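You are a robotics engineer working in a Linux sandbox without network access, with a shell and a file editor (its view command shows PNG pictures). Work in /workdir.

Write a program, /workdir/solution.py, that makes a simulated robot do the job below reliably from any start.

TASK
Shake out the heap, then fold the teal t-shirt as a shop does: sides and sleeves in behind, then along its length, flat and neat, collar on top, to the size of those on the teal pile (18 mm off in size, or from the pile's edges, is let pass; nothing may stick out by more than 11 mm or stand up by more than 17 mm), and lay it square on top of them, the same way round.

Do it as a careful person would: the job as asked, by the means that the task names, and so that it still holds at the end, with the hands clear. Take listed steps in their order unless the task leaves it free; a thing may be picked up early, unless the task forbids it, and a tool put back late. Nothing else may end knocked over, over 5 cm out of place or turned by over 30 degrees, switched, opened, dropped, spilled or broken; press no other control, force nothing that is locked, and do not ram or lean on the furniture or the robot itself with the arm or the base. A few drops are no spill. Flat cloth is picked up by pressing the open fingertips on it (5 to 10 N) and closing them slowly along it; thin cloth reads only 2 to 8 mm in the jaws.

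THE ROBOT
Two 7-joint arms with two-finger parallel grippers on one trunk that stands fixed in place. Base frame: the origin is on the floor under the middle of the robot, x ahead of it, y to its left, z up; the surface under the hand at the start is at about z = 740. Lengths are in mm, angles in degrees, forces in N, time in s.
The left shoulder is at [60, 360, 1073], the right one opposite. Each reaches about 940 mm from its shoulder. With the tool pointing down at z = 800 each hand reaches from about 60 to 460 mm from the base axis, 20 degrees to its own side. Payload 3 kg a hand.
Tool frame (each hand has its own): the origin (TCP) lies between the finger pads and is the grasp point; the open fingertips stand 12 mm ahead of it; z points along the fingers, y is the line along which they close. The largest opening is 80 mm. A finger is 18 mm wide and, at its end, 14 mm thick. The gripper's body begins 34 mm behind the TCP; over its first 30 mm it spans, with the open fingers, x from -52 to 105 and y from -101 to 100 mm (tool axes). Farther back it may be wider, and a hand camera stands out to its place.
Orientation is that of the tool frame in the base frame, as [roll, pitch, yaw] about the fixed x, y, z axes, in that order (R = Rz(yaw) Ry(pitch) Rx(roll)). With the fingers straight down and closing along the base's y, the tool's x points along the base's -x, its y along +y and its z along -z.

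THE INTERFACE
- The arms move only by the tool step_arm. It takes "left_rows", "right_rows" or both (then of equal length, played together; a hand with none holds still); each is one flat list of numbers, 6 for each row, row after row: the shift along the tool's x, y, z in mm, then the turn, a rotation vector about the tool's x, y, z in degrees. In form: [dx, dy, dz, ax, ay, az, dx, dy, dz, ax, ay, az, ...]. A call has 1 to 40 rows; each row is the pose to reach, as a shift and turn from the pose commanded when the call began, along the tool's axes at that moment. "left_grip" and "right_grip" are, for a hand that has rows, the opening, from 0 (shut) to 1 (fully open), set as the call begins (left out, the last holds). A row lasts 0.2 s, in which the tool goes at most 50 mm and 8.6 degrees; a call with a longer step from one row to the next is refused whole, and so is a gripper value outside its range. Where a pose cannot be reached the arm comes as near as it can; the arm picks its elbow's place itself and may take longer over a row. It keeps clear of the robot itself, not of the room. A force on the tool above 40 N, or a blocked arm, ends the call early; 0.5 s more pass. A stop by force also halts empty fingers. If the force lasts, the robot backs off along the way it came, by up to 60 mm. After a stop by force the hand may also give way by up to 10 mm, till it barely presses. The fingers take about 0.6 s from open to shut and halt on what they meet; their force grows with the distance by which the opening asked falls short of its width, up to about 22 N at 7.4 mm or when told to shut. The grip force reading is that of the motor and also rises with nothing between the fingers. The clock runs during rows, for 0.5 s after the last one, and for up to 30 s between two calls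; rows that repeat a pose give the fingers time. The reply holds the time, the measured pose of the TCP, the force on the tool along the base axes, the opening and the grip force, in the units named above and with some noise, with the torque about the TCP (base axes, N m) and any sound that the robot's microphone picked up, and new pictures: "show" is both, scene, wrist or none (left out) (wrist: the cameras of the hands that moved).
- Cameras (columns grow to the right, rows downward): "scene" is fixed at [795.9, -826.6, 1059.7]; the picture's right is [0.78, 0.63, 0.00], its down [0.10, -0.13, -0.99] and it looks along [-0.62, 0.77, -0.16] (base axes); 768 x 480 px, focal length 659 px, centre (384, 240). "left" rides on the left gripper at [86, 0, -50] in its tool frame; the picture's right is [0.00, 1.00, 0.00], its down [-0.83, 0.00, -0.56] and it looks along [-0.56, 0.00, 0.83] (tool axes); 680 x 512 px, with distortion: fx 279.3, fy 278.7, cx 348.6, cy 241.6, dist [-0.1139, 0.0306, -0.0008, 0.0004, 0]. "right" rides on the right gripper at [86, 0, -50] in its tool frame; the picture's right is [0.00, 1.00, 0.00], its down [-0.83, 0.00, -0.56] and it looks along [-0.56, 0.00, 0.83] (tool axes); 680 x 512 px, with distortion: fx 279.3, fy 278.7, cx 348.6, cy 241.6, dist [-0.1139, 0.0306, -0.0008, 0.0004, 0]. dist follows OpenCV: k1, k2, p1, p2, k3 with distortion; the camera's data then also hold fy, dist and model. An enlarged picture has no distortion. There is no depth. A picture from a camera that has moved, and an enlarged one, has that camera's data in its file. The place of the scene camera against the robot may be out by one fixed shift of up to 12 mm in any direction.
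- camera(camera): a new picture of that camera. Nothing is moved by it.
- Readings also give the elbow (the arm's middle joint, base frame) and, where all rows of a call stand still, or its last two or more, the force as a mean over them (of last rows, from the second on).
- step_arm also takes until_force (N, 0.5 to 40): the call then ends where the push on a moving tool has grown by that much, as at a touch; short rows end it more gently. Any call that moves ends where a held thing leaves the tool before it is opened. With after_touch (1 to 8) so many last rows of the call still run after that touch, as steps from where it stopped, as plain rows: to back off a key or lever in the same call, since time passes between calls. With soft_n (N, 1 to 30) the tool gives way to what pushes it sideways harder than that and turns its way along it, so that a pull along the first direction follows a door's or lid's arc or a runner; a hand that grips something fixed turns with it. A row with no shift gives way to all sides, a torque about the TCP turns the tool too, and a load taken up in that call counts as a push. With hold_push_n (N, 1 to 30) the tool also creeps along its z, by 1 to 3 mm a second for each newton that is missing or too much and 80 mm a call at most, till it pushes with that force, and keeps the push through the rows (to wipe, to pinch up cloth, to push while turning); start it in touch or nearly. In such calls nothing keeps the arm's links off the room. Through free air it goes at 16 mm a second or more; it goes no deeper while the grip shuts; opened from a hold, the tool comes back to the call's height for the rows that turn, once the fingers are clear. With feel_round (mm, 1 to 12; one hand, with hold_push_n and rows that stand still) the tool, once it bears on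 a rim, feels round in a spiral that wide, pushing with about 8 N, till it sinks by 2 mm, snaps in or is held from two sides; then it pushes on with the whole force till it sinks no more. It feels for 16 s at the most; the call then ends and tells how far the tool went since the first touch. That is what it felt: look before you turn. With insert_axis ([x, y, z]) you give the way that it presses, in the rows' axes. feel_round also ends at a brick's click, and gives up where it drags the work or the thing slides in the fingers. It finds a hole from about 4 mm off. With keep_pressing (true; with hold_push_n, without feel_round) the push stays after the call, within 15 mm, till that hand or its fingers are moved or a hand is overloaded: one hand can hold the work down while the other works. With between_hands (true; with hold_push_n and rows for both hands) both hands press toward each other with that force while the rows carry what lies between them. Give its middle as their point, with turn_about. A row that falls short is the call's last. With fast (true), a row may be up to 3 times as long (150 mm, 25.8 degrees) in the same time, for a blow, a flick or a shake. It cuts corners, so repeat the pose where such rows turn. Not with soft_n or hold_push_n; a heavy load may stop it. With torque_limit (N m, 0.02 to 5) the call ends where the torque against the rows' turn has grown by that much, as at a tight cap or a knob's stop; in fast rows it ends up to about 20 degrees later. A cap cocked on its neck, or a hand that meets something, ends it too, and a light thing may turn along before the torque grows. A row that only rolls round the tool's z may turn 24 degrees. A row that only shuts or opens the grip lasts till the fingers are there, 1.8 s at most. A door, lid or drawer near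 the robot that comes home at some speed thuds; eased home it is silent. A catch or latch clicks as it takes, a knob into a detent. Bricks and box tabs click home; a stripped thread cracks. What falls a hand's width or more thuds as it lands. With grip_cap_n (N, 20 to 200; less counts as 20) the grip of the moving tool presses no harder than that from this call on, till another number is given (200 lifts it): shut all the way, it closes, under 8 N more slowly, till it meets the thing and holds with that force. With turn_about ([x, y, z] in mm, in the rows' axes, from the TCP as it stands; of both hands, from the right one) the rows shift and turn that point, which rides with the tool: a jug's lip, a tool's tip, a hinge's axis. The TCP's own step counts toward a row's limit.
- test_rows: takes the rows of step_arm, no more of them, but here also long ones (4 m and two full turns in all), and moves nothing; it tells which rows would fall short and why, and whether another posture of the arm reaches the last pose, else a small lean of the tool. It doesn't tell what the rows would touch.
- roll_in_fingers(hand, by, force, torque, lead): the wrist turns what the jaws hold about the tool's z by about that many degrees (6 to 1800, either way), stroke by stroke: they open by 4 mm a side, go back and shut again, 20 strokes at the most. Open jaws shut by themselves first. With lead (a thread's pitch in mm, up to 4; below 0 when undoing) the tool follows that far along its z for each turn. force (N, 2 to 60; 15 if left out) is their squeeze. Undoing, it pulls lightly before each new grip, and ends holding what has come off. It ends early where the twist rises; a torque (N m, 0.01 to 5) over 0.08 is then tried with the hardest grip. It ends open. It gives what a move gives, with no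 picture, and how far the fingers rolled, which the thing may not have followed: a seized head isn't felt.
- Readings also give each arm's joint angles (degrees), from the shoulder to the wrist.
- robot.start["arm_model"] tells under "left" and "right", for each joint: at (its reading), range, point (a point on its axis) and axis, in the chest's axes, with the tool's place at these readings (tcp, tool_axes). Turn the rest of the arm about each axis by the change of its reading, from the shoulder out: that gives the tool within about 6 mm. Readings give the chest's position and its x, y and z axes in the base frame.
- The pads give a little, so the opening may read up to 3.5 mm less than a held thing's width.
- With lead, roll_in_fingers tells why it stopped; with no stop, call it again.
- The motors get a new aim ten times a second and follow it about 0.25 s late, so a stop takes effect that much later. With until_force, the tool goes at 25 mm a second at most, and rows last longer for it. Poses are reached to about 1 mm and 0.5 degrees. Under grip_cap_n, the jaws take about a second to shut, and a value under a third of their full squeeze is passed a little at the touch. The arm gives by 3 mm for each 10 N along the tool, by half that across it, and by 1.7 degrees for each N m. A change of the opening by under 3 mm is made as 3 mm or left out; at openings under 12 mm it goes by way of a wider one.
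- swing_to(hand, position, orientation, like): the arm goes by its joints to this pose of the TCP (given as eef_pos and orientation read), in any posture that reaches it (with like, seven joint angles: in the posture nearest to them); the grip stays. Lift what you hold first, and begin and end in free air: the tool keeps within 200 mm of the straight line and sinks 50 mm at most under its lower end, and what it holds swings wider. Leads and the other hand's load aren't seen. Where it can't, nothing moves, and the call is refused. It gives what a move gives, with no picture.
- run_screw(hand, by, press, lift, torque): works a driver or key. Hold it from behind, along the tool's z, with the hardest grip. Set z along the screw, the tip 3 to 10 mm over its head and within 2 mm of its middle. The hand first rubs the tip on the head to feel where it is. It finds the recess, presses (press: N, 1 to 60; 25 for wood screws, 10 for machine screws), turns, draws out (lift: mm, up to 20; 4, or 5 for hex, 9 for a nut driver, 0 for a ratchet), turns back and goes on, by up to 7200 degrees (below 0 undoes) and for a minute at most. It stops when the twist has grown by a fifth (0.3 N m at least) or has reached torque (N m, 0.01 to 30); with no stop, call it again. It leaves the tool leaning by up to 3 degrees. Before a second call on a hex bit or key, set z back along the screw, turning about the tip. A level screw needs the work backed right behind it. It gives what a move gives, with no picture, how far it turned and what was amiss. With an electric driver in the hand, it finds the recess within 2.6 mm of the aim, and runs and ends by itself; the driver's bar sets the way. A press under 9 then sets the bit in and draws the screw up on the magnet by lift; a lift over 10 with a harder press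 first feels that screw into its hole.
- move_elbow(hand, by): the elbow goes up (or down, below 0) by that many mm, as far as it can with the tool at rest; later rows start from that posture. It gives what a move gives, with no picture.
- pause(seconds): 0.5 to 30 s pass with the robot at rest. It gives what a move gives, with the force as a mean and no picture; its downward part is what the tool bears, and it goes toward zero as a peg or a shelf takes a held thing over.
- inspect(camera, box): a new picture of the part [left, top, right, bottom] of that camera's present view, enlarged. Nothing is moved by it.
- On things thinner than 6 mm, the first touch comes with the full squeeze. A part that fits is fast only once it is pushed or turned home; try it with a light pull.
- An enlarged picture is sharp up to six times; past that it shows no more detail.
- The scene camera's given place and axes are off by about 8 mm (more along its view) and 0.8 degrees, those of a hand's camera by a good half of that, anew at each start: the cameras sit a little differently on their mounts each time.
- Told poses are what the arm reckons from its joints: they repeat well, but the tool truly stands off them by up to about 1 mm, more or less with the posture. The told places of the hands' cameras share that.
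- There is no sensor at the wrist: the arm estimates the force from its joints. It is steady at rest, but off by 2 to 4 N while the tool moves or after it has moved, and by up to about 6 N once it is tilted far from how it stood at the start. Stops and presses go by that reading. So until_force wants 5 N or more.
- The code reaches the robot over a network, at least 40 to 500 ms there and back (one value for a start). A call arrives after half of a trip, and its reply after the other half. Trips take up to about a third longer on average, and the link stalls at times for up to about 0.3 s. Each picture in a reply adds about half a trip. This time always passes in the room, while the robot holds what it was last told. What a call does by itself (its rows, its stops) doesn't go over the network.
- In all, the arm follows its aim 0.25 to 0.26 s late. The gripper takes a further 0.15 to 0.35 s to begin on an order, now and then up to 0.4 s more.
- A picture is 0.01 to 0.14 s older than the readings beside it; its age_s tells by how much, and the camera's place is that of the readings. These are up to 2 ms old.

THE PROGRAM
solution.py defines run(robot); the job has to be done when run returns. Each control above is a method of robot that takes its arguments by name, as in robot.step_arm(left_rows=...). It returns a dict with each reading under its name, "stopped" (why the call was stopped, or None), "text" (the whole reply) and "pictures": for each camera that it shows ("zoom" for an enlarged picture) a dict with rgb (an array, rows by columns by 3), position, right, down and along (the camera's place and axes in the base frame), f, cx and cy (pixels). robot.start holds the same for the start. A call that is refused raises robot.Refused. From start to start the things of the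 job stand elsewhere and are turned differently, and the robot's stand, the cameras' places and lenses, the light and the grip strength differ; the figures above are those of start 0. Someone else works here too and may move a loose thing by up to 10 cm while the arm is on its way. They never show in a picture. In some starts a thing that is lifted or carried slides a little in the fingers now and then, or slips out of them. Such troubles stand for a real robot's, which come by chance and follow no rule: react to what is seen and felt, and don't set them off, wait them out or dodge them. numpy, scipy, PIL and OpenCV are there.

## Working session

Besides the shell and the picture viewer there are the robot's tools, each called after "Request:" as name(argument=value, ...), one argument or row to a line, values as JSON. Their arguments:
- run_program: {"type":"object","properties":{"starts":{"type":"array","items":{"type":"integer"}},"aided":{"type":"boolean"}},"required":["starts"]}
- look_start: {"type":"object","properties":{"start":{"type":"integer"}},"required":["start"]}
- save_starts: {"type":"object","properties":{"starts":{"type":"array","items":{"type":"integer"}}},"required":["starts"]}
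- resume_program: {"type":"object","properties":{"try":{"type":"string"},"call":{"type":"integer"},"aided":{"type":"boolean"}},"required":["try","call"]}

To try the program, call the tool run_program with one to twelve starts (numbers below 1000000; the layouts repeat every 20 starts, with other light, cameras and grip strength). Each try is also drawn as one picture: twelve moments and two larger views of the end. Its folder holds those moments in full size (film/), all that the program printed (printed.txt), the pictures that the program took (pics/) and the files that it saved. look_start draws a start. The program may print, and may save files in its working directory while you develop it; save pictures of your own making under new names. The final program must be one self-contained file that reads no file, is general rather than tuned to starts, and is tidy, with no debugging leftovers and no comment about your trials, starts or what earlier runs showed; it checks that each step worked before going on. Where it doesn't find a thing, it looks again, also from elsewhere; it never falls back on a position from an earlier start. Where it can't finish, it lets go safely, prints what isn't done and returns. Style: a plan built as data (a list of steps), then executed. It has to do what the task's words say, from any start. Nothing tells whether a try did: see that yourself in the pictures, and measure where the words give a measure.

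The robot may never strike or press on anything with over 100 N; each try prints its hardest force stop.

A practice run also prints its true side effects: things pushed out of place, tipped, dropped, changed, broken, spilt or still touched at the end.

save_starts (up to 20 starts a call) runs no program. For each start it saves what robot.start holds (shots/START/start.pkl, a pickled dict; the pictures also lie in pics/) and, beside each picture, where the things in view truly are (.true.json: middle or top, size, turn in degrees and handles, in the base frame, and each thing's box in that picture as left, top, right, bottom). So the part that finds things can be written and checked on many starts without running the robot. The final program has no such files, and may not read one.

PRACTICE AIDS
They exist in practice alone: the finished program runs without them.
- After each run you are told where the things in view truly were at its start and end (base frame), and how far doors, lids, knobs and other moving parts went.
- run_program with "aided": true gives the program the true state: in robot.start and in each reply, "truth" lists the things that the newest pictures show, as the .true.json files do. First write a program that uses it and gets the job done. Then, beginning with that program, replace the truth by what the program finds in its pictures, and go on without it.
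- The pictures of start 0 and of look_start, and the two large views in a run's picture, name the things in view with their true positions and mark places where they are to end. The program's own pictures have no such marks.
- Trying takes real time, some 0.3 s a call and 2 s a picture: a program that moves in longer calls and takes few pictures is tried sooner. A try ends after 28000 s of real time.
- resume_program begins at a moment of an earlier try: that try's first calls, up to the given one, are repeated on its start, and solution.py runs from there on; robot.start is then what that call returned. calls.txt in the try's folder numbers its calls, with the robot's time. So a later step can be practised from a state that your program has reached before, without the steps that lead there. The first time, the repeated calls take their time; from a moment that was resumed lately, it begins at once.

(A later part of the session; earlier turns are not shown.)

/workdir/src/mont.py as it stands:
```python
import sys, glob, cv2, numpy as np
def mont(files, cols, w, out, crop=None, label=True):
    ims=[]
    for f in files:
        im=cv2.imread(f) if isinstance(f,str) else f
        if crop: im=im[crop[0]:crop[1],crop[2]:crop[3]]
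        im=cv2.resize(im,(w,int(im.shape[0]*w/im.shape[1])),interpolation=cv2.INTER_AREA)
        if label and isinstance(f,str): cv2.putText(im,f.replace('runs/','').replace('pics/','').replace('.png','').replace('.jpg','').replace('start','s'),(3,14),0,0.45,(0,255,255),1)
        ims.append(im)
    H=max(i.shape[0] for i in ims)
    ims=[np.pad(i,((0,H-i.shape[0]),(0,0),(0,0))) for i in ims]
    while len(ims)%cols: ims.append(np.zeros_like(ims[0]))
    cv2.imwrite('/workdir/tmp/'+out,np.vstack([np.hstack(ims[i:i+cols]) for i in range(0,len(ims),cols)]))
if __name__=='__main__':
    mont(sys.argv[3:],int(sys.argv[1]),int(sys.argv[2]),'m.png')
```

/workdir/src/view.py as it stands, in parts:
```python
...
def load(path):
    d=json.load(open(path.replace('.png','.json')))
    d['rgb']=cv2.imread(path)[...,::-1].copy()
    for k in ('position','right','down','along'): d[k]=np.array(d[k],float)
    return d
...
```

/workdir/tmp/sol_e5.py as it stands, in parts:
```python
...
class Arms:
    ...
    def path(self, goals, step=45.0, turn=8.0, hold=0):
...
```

View /workdir/tmp/m.png

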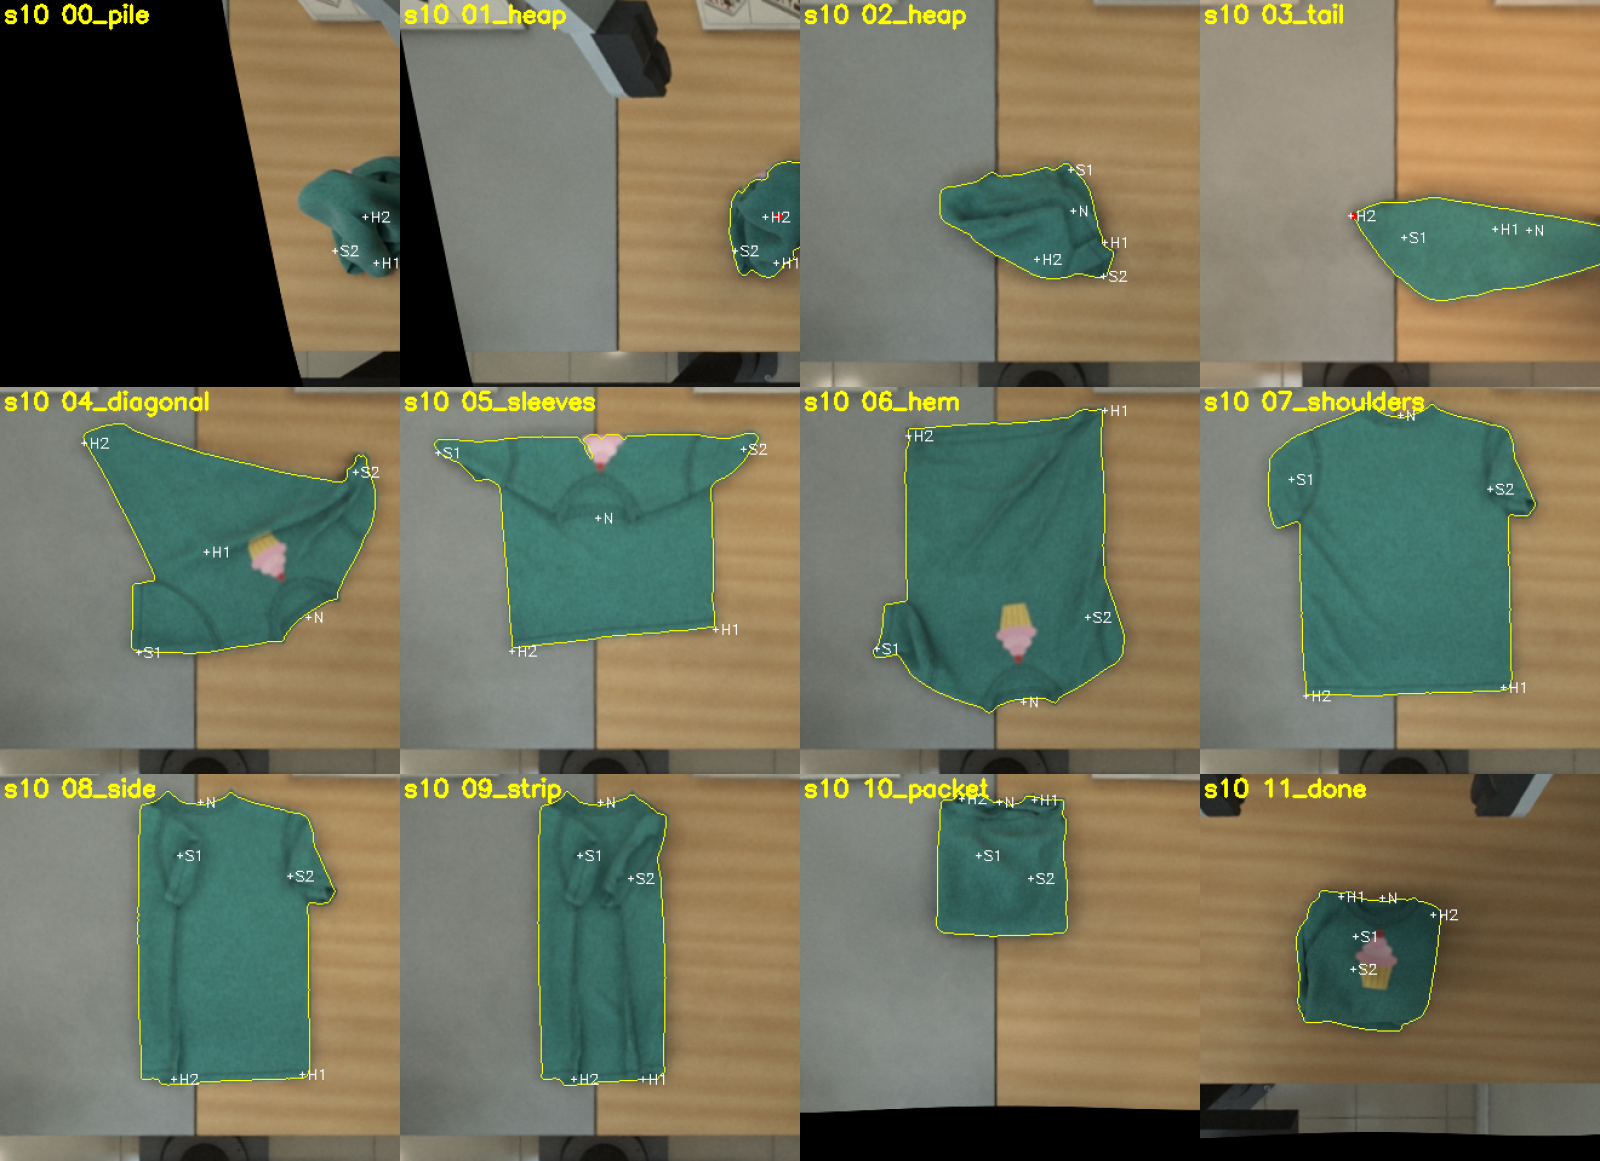

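View /workdir/runs/009_start10/film.png

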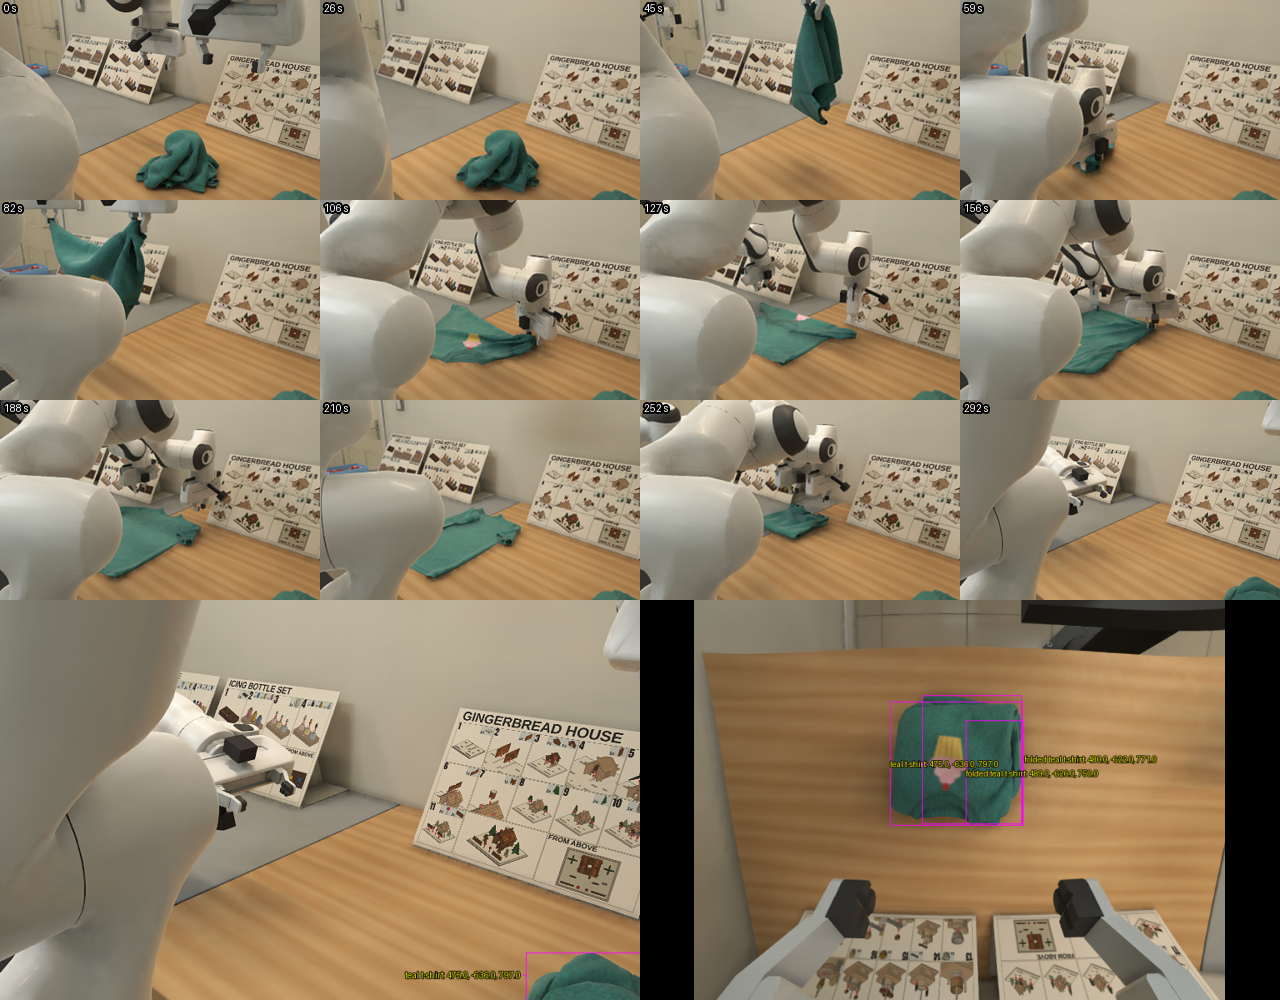

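```bash
cd /workdir; for s in 0 1 2 3 4 5 6 7 8 9 10 11; do for f in runs/009_start$s/dbg*.json; do python3 - "$f" <<'E'
import json,sys
t=json.load(open(sys.argv[1])); n=sys.argv[1].split('/')[-1][3:-5]
if not any(k in n for k in ('pile','heap','tail')): print(n, t.get('top_z'), t.get('lies_open'), end=' | ')
E
done; echo " <- s$s"; done; cat runs/009_start10/dbg09_strip.json; echo; grep -A3 -E "touch|shut" runs/009_start10/log.txt | grep -v " T " | cut -c1-130 | sed -n 1,90p
```

```text
04_diagonal 776.0 0.6 | 05_hem 776.0 0.77 | 06_trouble 837.0 0.22 | 08_trouble 973.0 0.14 | 11_diagonal 768.0 0.58 | 12_sleeves 771.0 0.71 | 13_hem 775.0 0.76 |  <- s0
05_diagonal 771.0 0.56 | 06_sleeves 783.0 0.88 | 08_diagonal 780.0 0.53 | 09_sleeves 779.0 0.4 | 12_diagonal 804.0 0.31 | 13_sleeves 774.0 0.8 | 14_trouble 774.0 0.8 |  <- s1
04_diagonal 774.0 0.53 | 05_sleeves 775.0 0.76 | 06_hem 771.0 0.77 | 07_shoulders 774.0 0.76 | 08_hem 782.0 0.71 | 10_diagonal 780.0 0.74 | 11_hem 774.0 0.83 |  <- s2
05_diagonal 766.0 0.6 | 06_hem 783.0 0.79 | 07_shoulders 771.0 0.79 | 08_hem 776.0 0.79 | 09_shoulders 769.0 0.82 | 10_hem 768.0 0.81 | 11_shoulders 774.0 0.81 |  <- s3
04_diagonal 772.0 0.56 | 05_sleeves 795.0 0.28 | 08_diagonal 785.0 0.41 | 09_sleeves 785.0 0.44 | 10_hem 773.0 0.74 | 11_trouble 773.0 0.74 | 12_hem 777.0 0.35 |  <- s4
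05_diagonal 770.0 0.55 | 06_sleeves 771.0 0.72 | 07_hem 773.0 0.87 | 08_shoulders 772.0 0.86 | 09_side 779.0 0.75 | 10_strip 783.0 0.58 | 11_packet 788.0 0.32 | 12_done 840.0 0.24 |  <- s5
04_diagonal 774.0 0.72 | 05_hem 768.0 0.83 | 06_shoulders 772.0 0.84 | 07_hem 779.0 0.81 | 08_shoulders 776.0 0.81 | 09_hem 774.0 0.8 | 10_shoulders 780.0 0.79 |  <- s6
05_diagonal 779.0 0.42 | 06_sleeves 775.0 0.77 | 07_hem 787.0 0.71 | 08_trouble 787.0 0.71 | 09_trouble 787.0 0.71 | 10_trouble 787.0 0.71 | 11_trouble 787.0 0.71 |  <- s7
04_diagonal 787.0 0.61 | 05_sleeves 773.0 0.69 | 06_hem 770.0 0.81 | 07_shoulders 778.0 0.81 | 08_hem 771.0 0.74 | 09_shoulders 790.0 0.75 | 10_hem 793.0 0.76 |  <- s8
05_diagonal 769.0 0.7 | 06_sleeves 767.0 0.75 | 07_hem 773.0 0.82 | 08_shoulders 782.0 0.8 | 09_hem 776.0 0.73 | 10_shoulders 785.0 0.72 | 11_hem 776.0 0.71 |  <- s9
04_diagonal 776.0 0.65 | 05_sleeves 767.0 0.69 | 06_hem 769.0 0.86 | 07_shoulders 767.0 0.92 | 08_side 780.0 0.74 | 09_strip 786.0 0.54 | 10_packet 789.0 0.27 | 11_done 837.0 0.26 |  <- s10
05_diagonal 777.0 0.55 | 06_hem 776.0 0.71 | 07_shoulders 781.0 0.7 | 08_hem 782.0 0.74 | 09_shoulders 791.0 0.75 | 10_hem 777.0 0.74 | 11_shoulders 784.0 0.79 |  <- s11
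{"name": "teal t-shirt", "centre": [594.0, 14.0, 748.0], "corners": [[343.0, 117.0, 745.0], [341.0, -81.0, 745.0], [787.0, -85.0, 747.0], [797.0, 112.0, 750.0]], "top_z": 786.0, "own_corners": [[347.0, -50.0, 754.0], [346.0, 63.0, 767.0], [716.0, 54.0, 756.0], [678.0, -30.0, 745.0]], "lies_open": 0.54, "neck": [804.0, 21.0, 742.0]}
#14 shut t=39.7 wall=133 stop=None
   r p=[491.4, -274.4, 809.3] err=1.0/0.1 F=[-0.2, 0.1, 0.5] w=6.2 q=[-14, 16, 21, 148, -18, 18, 24]
#15 lift t=42.1 wall=159 stop=None
--
#22 touch t=60.5 wall=289 stop=None
   r p=[425.8, -150.5, 755.1] err=2.0/0.3 F=[-1.3, -0.5, 4.6] w=48.0 q=[33, 23, -2, 149, 7, 8, 112]
#23 shut t=63.1 wall=315 stop=None
   r p=[425.5, -150.1, 755.0] err=1.0/0.2 F=[-0.3, -0.1, 5.2] w=3.5 q=[33, 23, -2, 149, 7, 8, 112]
#24 drag t=70.8 wall=398 stop=None
--
#27 touch t=75.8 wall=445 stop=None
   l p=[490.6, 86.5, 756.4] err=0.6/0.1 F=[0.8, -0.6, 3.4] w=48.0 q=[32, 30, 0, 133, 0, 18, 107]
#28 shut t=78.6 wall=474 stop=None
   l p=[491.4, 86.3, 754.1] err=2.4/0.1 F=[-0.9, 0.4, 6.1] w=2.3 q=[32, 30, 0, 132, 0, 17, 107]
#29 lift t=81.5 wall=510 stop=None
--
#38 touch t=107.1 wall=661 stop=None
   l p=[425.9, 115.3, 757.3] err=0.4/0.2 F=[-1.2, -0.7, 2.5] w=47.6 q=[32, 24, 1, 146, -2, 10, -1]
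   r p=[718.4, -247.1, 752.3] err=4.7/0.2 F=[-1.2, 0.5, 5.7] w=48.0 q=[16, 48, -7, 96, 8, 36, -150]
#39 shut t=108.3 wall=670 stop=stopped in row 1 (right hand): the force on the tool passed its limit at 40 N (the readings are fro
   l p=[425.8, 115.4, 756.4] err=0.9/0.1 F=[-1.1, 0.2, 3.4] w=37.8 q=[33, 24, 1, 146, -2, 10, -1]
   r p=[718.3, -247.7, 752.2] err=1.2/0.2 F=[0.3, -0.5, 0.9] w=25.0 q=[16, 48, -7, 96, 8, 36, -150] stops so far: 1, the hardest a
--
#49 touch t=137.1 wall=885 stop=None
   l p=[431.2, 155.5, 755.9] err=1.5/0.4 F=[-1.5, -1.4, 1.5] w=48.0 q=[33, 23, -3, 149, 6, 8, -14]
   r p=[464.7, -154.0, 754.5] err=2.7/0.5 F=[0.6, 1.2, 4.6] w=48.0 q=[39, 26, -8, 143, 20, 11, -36] stops so far: 1, the hardest a
#50 shut t=140.4 wall=915 stop=None
   l p=[431.2, 155.0, 754.9] err=1.1/0.3 F=[-0.5, -1.6, 5.4] w=2.3 q=[33, 23, -3, 149, 6, 8, -14]
   r p=[464.8, -153.7, 754.4] err=1.0/0.2 F=[-1.5, 0.3, 8.0] w=3.9 q=[39, 26, -9, 143, 20, 12, -36] stops so far: 1, the hardest a
--
#60 touch t=168.6 wall=1083 stop=None
   l p=[365.6, 137.5, 756.5] err=1.1/0.2 F=[0.5, -1.0, 3.4] w=31.6 q=[40, 20, -2, 157, 7, 3, -56]
   r p=[401.9, -161.6, 756.2] err=1.0/0.5 F=[-1.1, -1.3, 6.2] w=32.0 q=[44, 22, -8, 153, 27, 6, -83] stops so far: 1, the hardest 
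#61 shut t=170.2 wall=1096 stop=None
   l p=[380.9, 137.8, 755.1] err=1.7/0.1 F=[-0.3, -0.1, 5.9] w=3.1 q=[38, 21, -2, 154, 7, 4, -57]
   r p=[416.9, -160.7, 756.3] err=1.8/0.2 F=[-2.2, -0.6, 9.0] w=3.9 q=[44, 23, -9, 150, 25, 8, -83] stops so far: 1, the hardest a
--
#71 touch t=197.2 wall=1239 stop=None
   l p=[714.4, 224.6, 757.0] err=0.1/0.2 F=[0.7, 1.3, 2.7] w=32.0 q=[26, 49, -15, 96, 19, 37, 2]
   r p=[360.2, 165.4, 754.5] err=2.6/0.5 F=[1.4, -2.5, 6.8] w=32.0 q=[78, 42, -17, 112, 22, 30, 45] stops so far: 1, the hardest a
#72 shut t=198.7 wall=1251 stop=None
   l p=[715.0, 208.7, 757.0] err=0.2/0.2 F=[1.3, 0.3, 6.2] w=2.7 q=[27, 49, -15, 95, 19, 38, 3]
   r p=[360.6, 150.5, 754.8] err=1.8/0.3 F=[0.5, 2.0, 5.9] w=2.3 q=[77, 40, -16, 115, 22, 28, 43] stops so far: 1, the hardest at 
--
#79 touch t=215.6 wall=1330 stop=None
   r p=[640.1, -179.2, 755.0] err=2.5/0.5 F=[0.0, -0.9, 5.1] w=32.0 q=[43, 44, -25, 110, 34, 33, -6]
   l p=[368.3, -148.4, 757.2] err=0.3/0.1 F=[0.7, -1.9, 2.5] w=32.4 q=[33, 42, 25, 113, -33, 31, 82] stops so far: 1, the hardest 
#80 shut t=217.7 wall=1346 stop=None
   r p=[639.4, -163.7, 755.1] err=1.3/0.1 F=[-0.7, -0.8, 3.8] w=4.7 q=[44, 45, -25, 109, 33, 33, -4]
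   l p=[368.5, -132.7, 756.3] err=1.1/0.1 F=[1.0, -1.1, 4.6] w=2.7 q=[32, 41, 24, 116, -33, 30, 82] stops so far: 1, the hardest a
--
#87 touch t=233.7 wall=1420 stop=None
   l p=[361.6, 97.9, 756.2] err=0.9/0.3 F=[2.1, -0.3, 5.5] w=36.3 q=[26, 22, 8, 152, -27, 7, -28]
   r p=[359.3, -65.5, 757.2] err=0.3/0.4 F=[0.3, -1.4, 4.8] w=36.3 q=[63, 24, -12, 148, 30, 10, -68] stops so far: 1, the hardest 
#88 shut t=235.4 wall=1433 stop=None
   l p=[379.3, 97.5, 756.2] err=1.3/0.4 F=[-0.1, -0.1, 4.7] w=3.5 q=[24, 23, 9, 150, -26, 8, -30]
   r p=[376.0, -64.7, 757.4] err=1.7/0.3 F=[-1.6, -1.4, 6.3] w=8.2 q=[62, 25, -13, 146, 29, 11, -69] stops so far: 1, the hardest 
--
#96 touch t=265.8 wall=1590 stop=None
   r p=[701.5, -69.7, 760.9] err=4.3/0.2 F=[0.2, -1.3, 3.9] w=39.8 q=[47, 57, -29, 86, 42, 46, 0] stops so far: 1, the hardest at 
#97 shut t=267.5 wall=1607 stop=None
   r p=[702.2, -51.6, 761.3] err=2.6/0.1 F=[1.1, -2.6, 5.2] w=5.9 q=[48, 58, -29, 84, 41, 47, 2] stops so far: 1, the hardest at 4
#98 raise t=274.0 wall=1684 stop=None
```

```bash
cd /workdir; python3 - <<'E'
import sys,glob,re; sys.path.insert(0,'src')
import cv2
from mont import mont
ims=[]
for f in sorted(glob.glob('runs/00[679]_start*/dbg*shoulders*.png'))+sorted(glob.glob('runs/009_start*/dbg*_hem.png')):
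    im=cv2.imread(f)
    if im.shape[:2]!=(400,900): continue
    im=im[50:370,175:505].copy()
    cv2.putText(im,re.sub(r'runs/(\d+)_start(\d+)/dbg(.*).png',r'\1 s\2 \3',f),(3,18),0,0.6,(0,255,255),2)
    ims.append(im)
print(len(ims)); mont(ims[:35],7,270,'m.png')
E
```

```text
41
```

View /workdir/tmp/m.png

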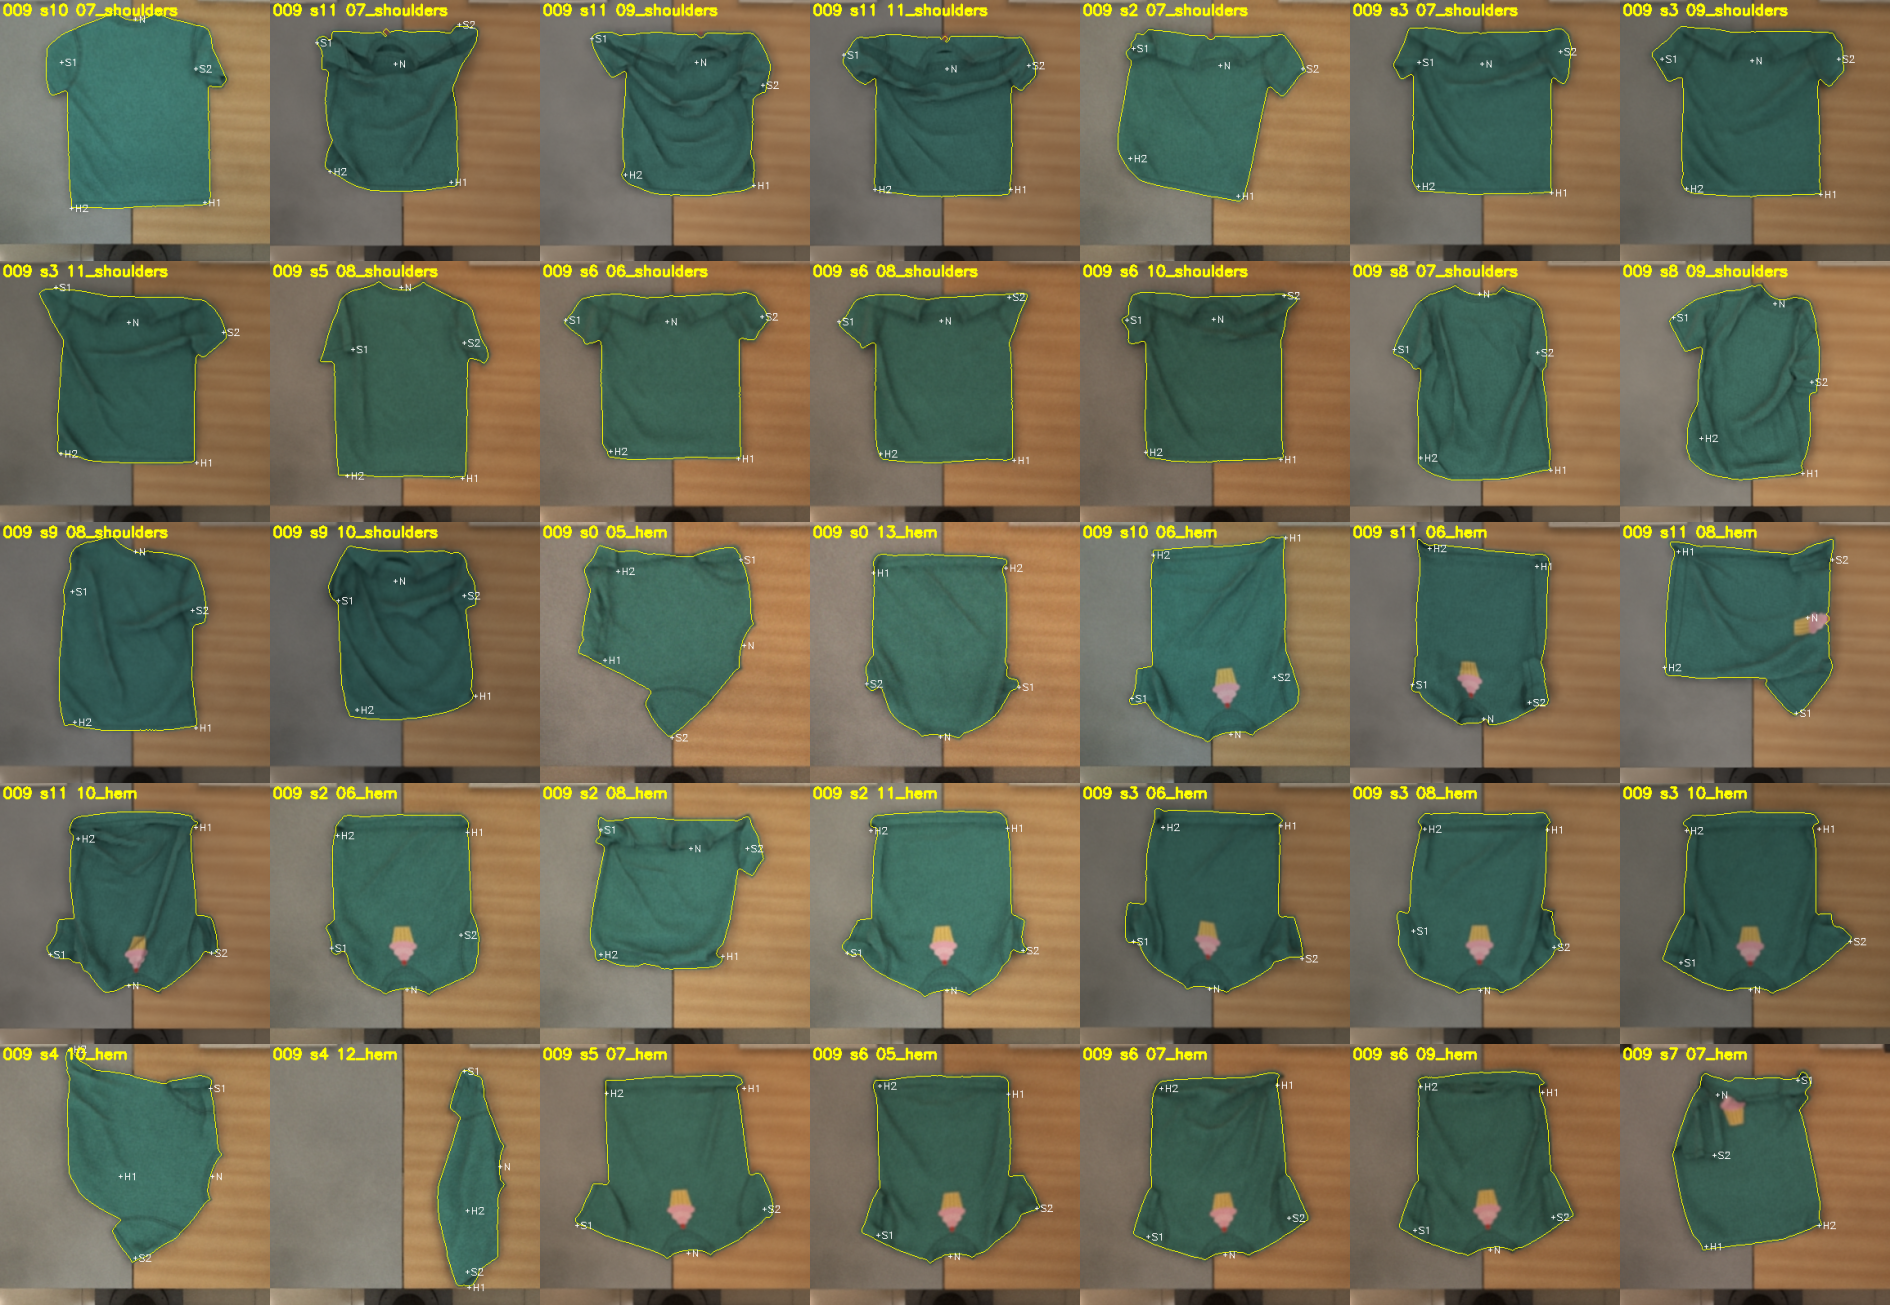

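```bash
cd /workdir; ls runs/006_start20 runs/007_start0 | tr '\n' ' '; python3 - <<'E'
import sys,glob,re; sys.path.insert(0,'src')
import cv2
from mont import mont
ims=[]
for f in sorted(glob.glob('runs/00[679]_start*/dbg*diag*.png'))+sorted(glob.glob('runs/009_start*/dbg*_sleeves.png')):
    im=cv2.imread(f)
    if im.shape[:2]!=(400,900): print(f,im.shape); continue
    im=im[50:370,175:505].copy()
    cv2.putText(im,re.sub(r'runs/(\d+)_start(\d+)/dbg(.*).png',r'\1 s\2 \3',f),(3,18),0,0.6,(0,255,255),2)
    ims.append(im)
print(len(ims)); mont(ims[:35],7,270,'m.png')
E
```

```text
runs/006_start20: calls.txt dbg00_tail.json dbg00_tail.png dbg01_tail.json dbg01_tail.png dbg02_diag.json dbg02_diag.png dbg03_sleeves.json dbg03_sleeves.png dbg04_hem.json dbg04_hem.png film film.png log.txt pics printed.txt solution.py  runs/007_start0: calls.txt film film.png log.txt pics printed.txt solution.py truth.json truth2.json runs/006_start20/dbg02_diag.png (400, 850, 3)
runs/006_start21/dbg02_diag.png (400, 850, 3)
runs/006_start22/dbg02_diag.png (400, 850, 3)
runs/006_start23/dbg02_diag.png (400, 850, 3)
runs/006_start24/dbg02_diag.png (400, 850, 3)
runs/006_start25/dbg02_diag.png (400, 850, 3)
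runs/006_start26/dbg02_diag.png (400, 850, 3)
runs/006_start27/dbg02_diag.png (400, 850, 3)
runs/006_start28/dbg02_diag.png (400, 850, 3)
runs/006_start29/dbg02_diag.png (400, 850, 3)
runs/006_start30/dbg02_diag.png (400, 850, 3)
runs/006_start31/dbg02_diag.png (400, 850, 3)
29
```

View /workdir/tmp/m.png

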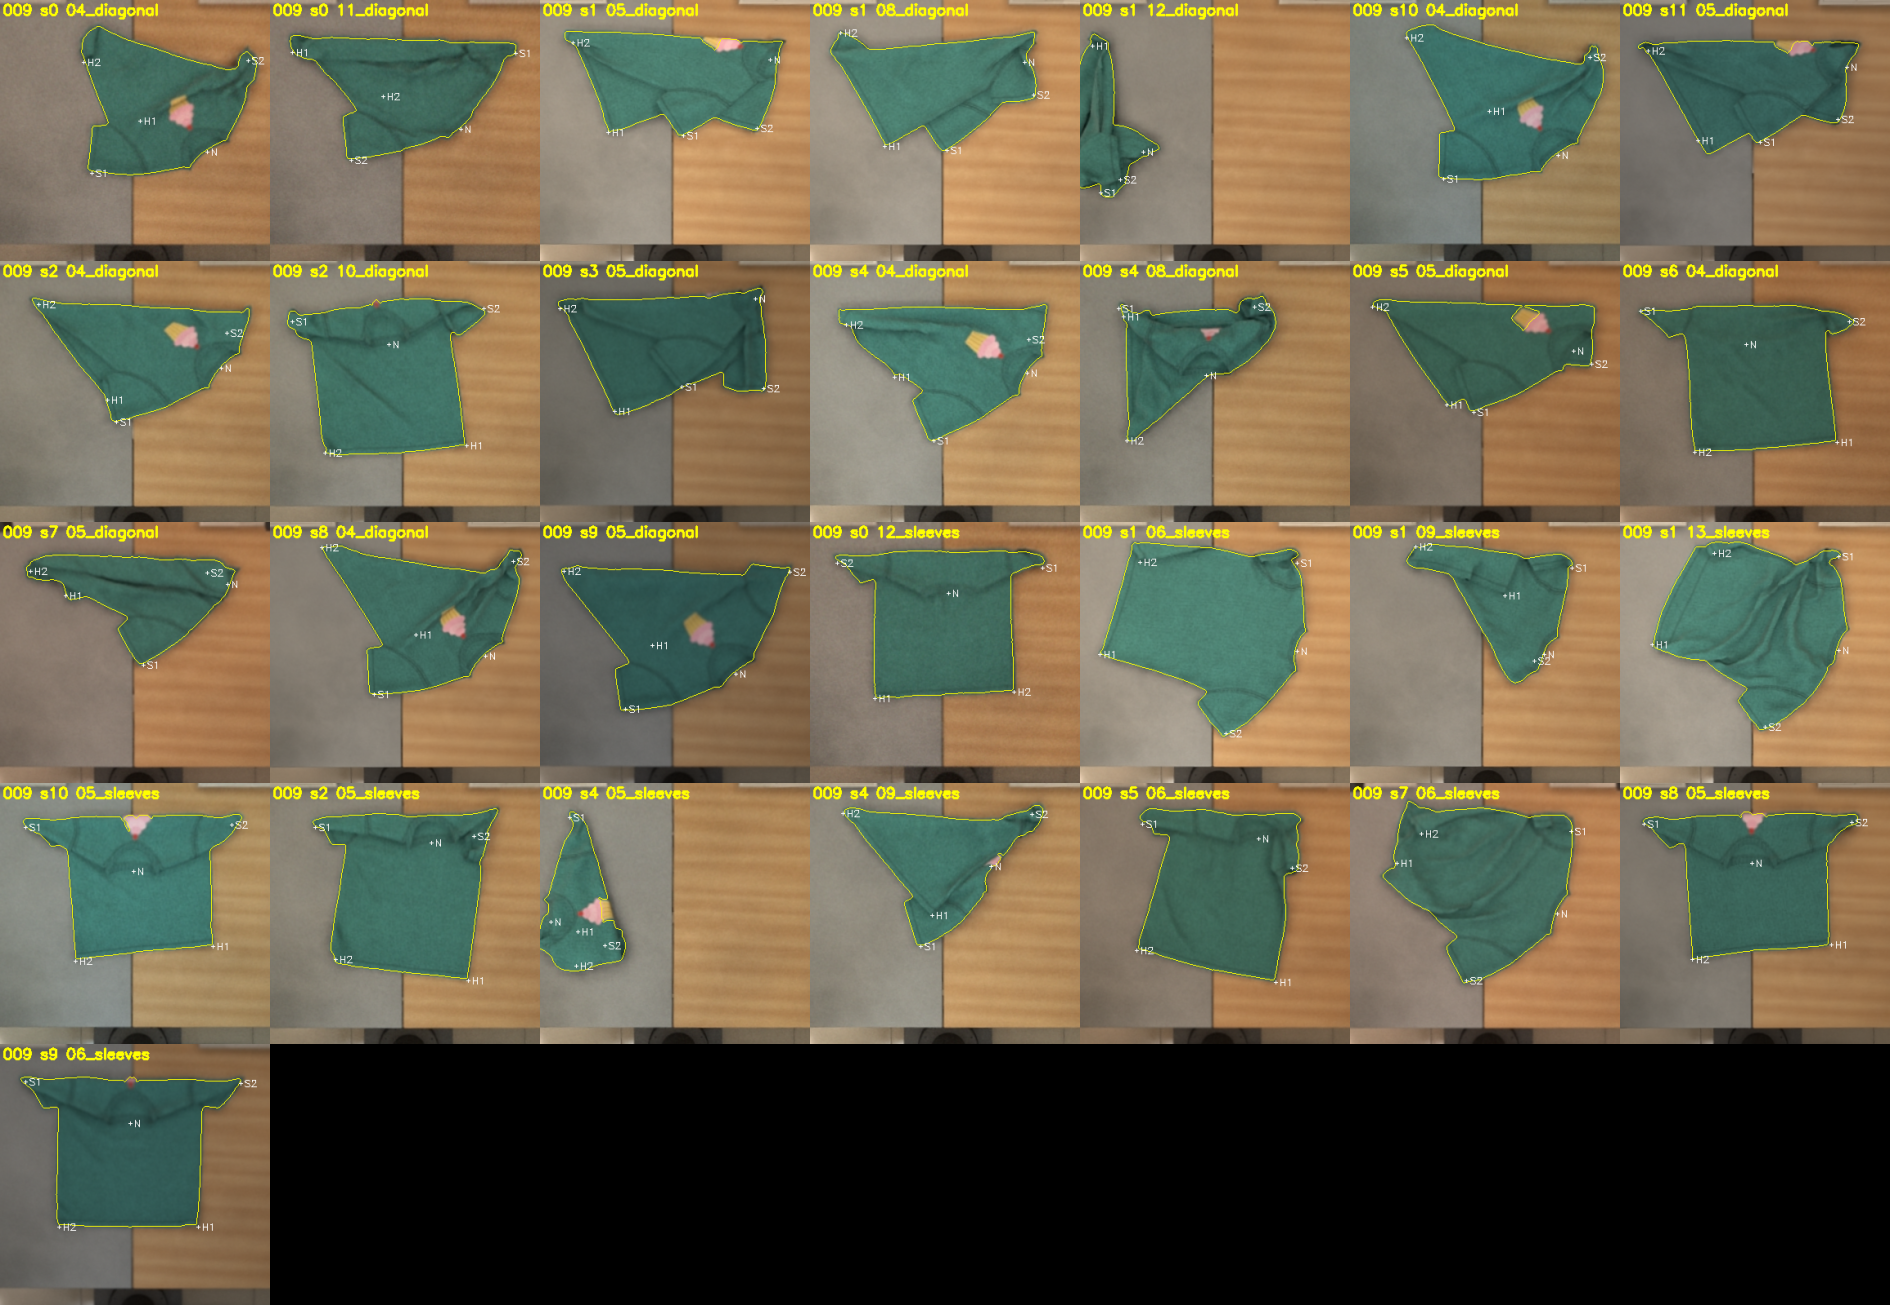

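```bash
cd /workdir; ls runs/009_start10/pics | grep png | tr '\n' ' '; ls runs/010_start10/pics runs/011_start5/pics | grep png | tr '\n' ' '; cat src/e7.py | head -70
```

```text
000_left.png 000_right.png 000_scene.png 001_left.png 001_right.png 002_left.png 002_right.png 004_left.png 004_right.png 005_left.png 005_right.png 007_left.png 007_right.png 010_right.png 012_right.png 015_right.png 026_right.png 033_left.png 048_right.png 063_right.png 077_right.png 091_right.png 096_left.png 096_right.png 097_left.png 097_right.png 101_right.png 105_left.png 105_right.png 106_left.png 106_right.png 110_right.png 115_left.png 115_right.png 116_left.png 116_right.png 121_right.png 126_left.png 126_right.png 127_left.png 127_right.png 127_scene.png 128_left.png 128_right.png 129_left.png 129_right.png 130_left.png 130_right.png 132_right.png 133_zoom.png 002_left.png 002_right.png 004_left.png 005_left.png 006_left.png 007_left.png 008_left.png 010_left.png 011_left.png 012_left.png 013_left.png 014_left.png 002_left.png 002_right.png 004_left.png 005_left.png 006_left.png 007_left.png 008_left.png 009_left.png 011_left.png 012_left.png 013_left.png 014_left.png 

def run(robot):
    import os
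    log("begin", time.strftime("%H:%M:%S"), os.getcwd(), os.path.exists("/workdir/src"), os.cpu_count(), list(robot.start.keys()))
    A = Arms(robot)
    for k in range(10):
        A.move({"left": ((440, 460 - 20 * (k % 2), 1080), None)}, show="wrist")
    log("end", time.strftime("%H:%M:%S"))
```

```bash
cd /workdir; python3 src/mont.py 3 640 runs/009_start10/pics/{096_left,097_left,097_right,116_left,116_right,121_right,126_left,127_left,130_left}.png; cat src/kin.py
```

```text
import pickle, numpy as np
from scipy.spatial.transform import Rotation as Rot
from scipy.optimize import least_squares
M=pickle.load(open('/workdir/shots/0/start.pkl','rb'))['arm_model']
def rodr(a,t):
    K=np.array([[0,-a[2],a[1]],[a[2],0,-a[0]],[-a[1],a[0],0]])
    return np.eye(3)+np.sin(t)*K+(1-np.cos(t))*K@K
def fk(h,q,full=False):
    m=M[h]; R=np.eye(3); t=np.array([0,0,1073.]); pts=[]; axs=[]
    for i in range(7):
        a=np.array(m['axis'][i]); a/=np.linalg.norm(a); p=np.array(m['point'][i])
        pts.append(R@p+t); axs.append(R@a)
        Q=rodr(a,np.radians(q[i]-m['at'][i]))
        t=t+R@(p-Q@p); R=R@Q
    P=R@np.array(m['tcp'])+t; T=R@np.array(m['tool_axes']).T
    return (P,T,np.array(pts),np.array(axs)) if full else (P,T)
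def ik(h,p,R,q0=None,iters=150):
    m=M[h]; lo,hi=np.array(m['range']).T
    q=np.array(m['at'] if q0 is None else q0,float)
    for it in range(iters):
        P,T,pts,axs=fk(h,q,True)
        e=np.r_[(np.array(p)-P)/300,Rot.from_matrix(R@T.T).as_rotvec()]
        if np.linalg.norm(e)<1e-3: break
        J=np.vstack([np.cross(axs,P-pts).T/300,axs.T])
        n=np.linalg.norm(e)
        if n>0.3: e*=0.3/n
        w=np.ones(7)
        for _ in range(3):
            dq=w*((J*w).T@np.linalg.solve((J*w)@(J*w).T+1e-3*np.eye(6),e))
            bad=((q+np.degrees(dq)>hi)|(q+np.degrees(dq)<lo))&(w>0)
            if not bad.any(): break
            w[bad]=0
        q=np.clip(q+np.degrees(dq),lo,hi)
    P,T=fk(h,q)
    return q,np.linalg.norm(P-p),np.degrees(np.linalg.norm(Rot.from_matrix(R@T.T).as_rotvec()))
```

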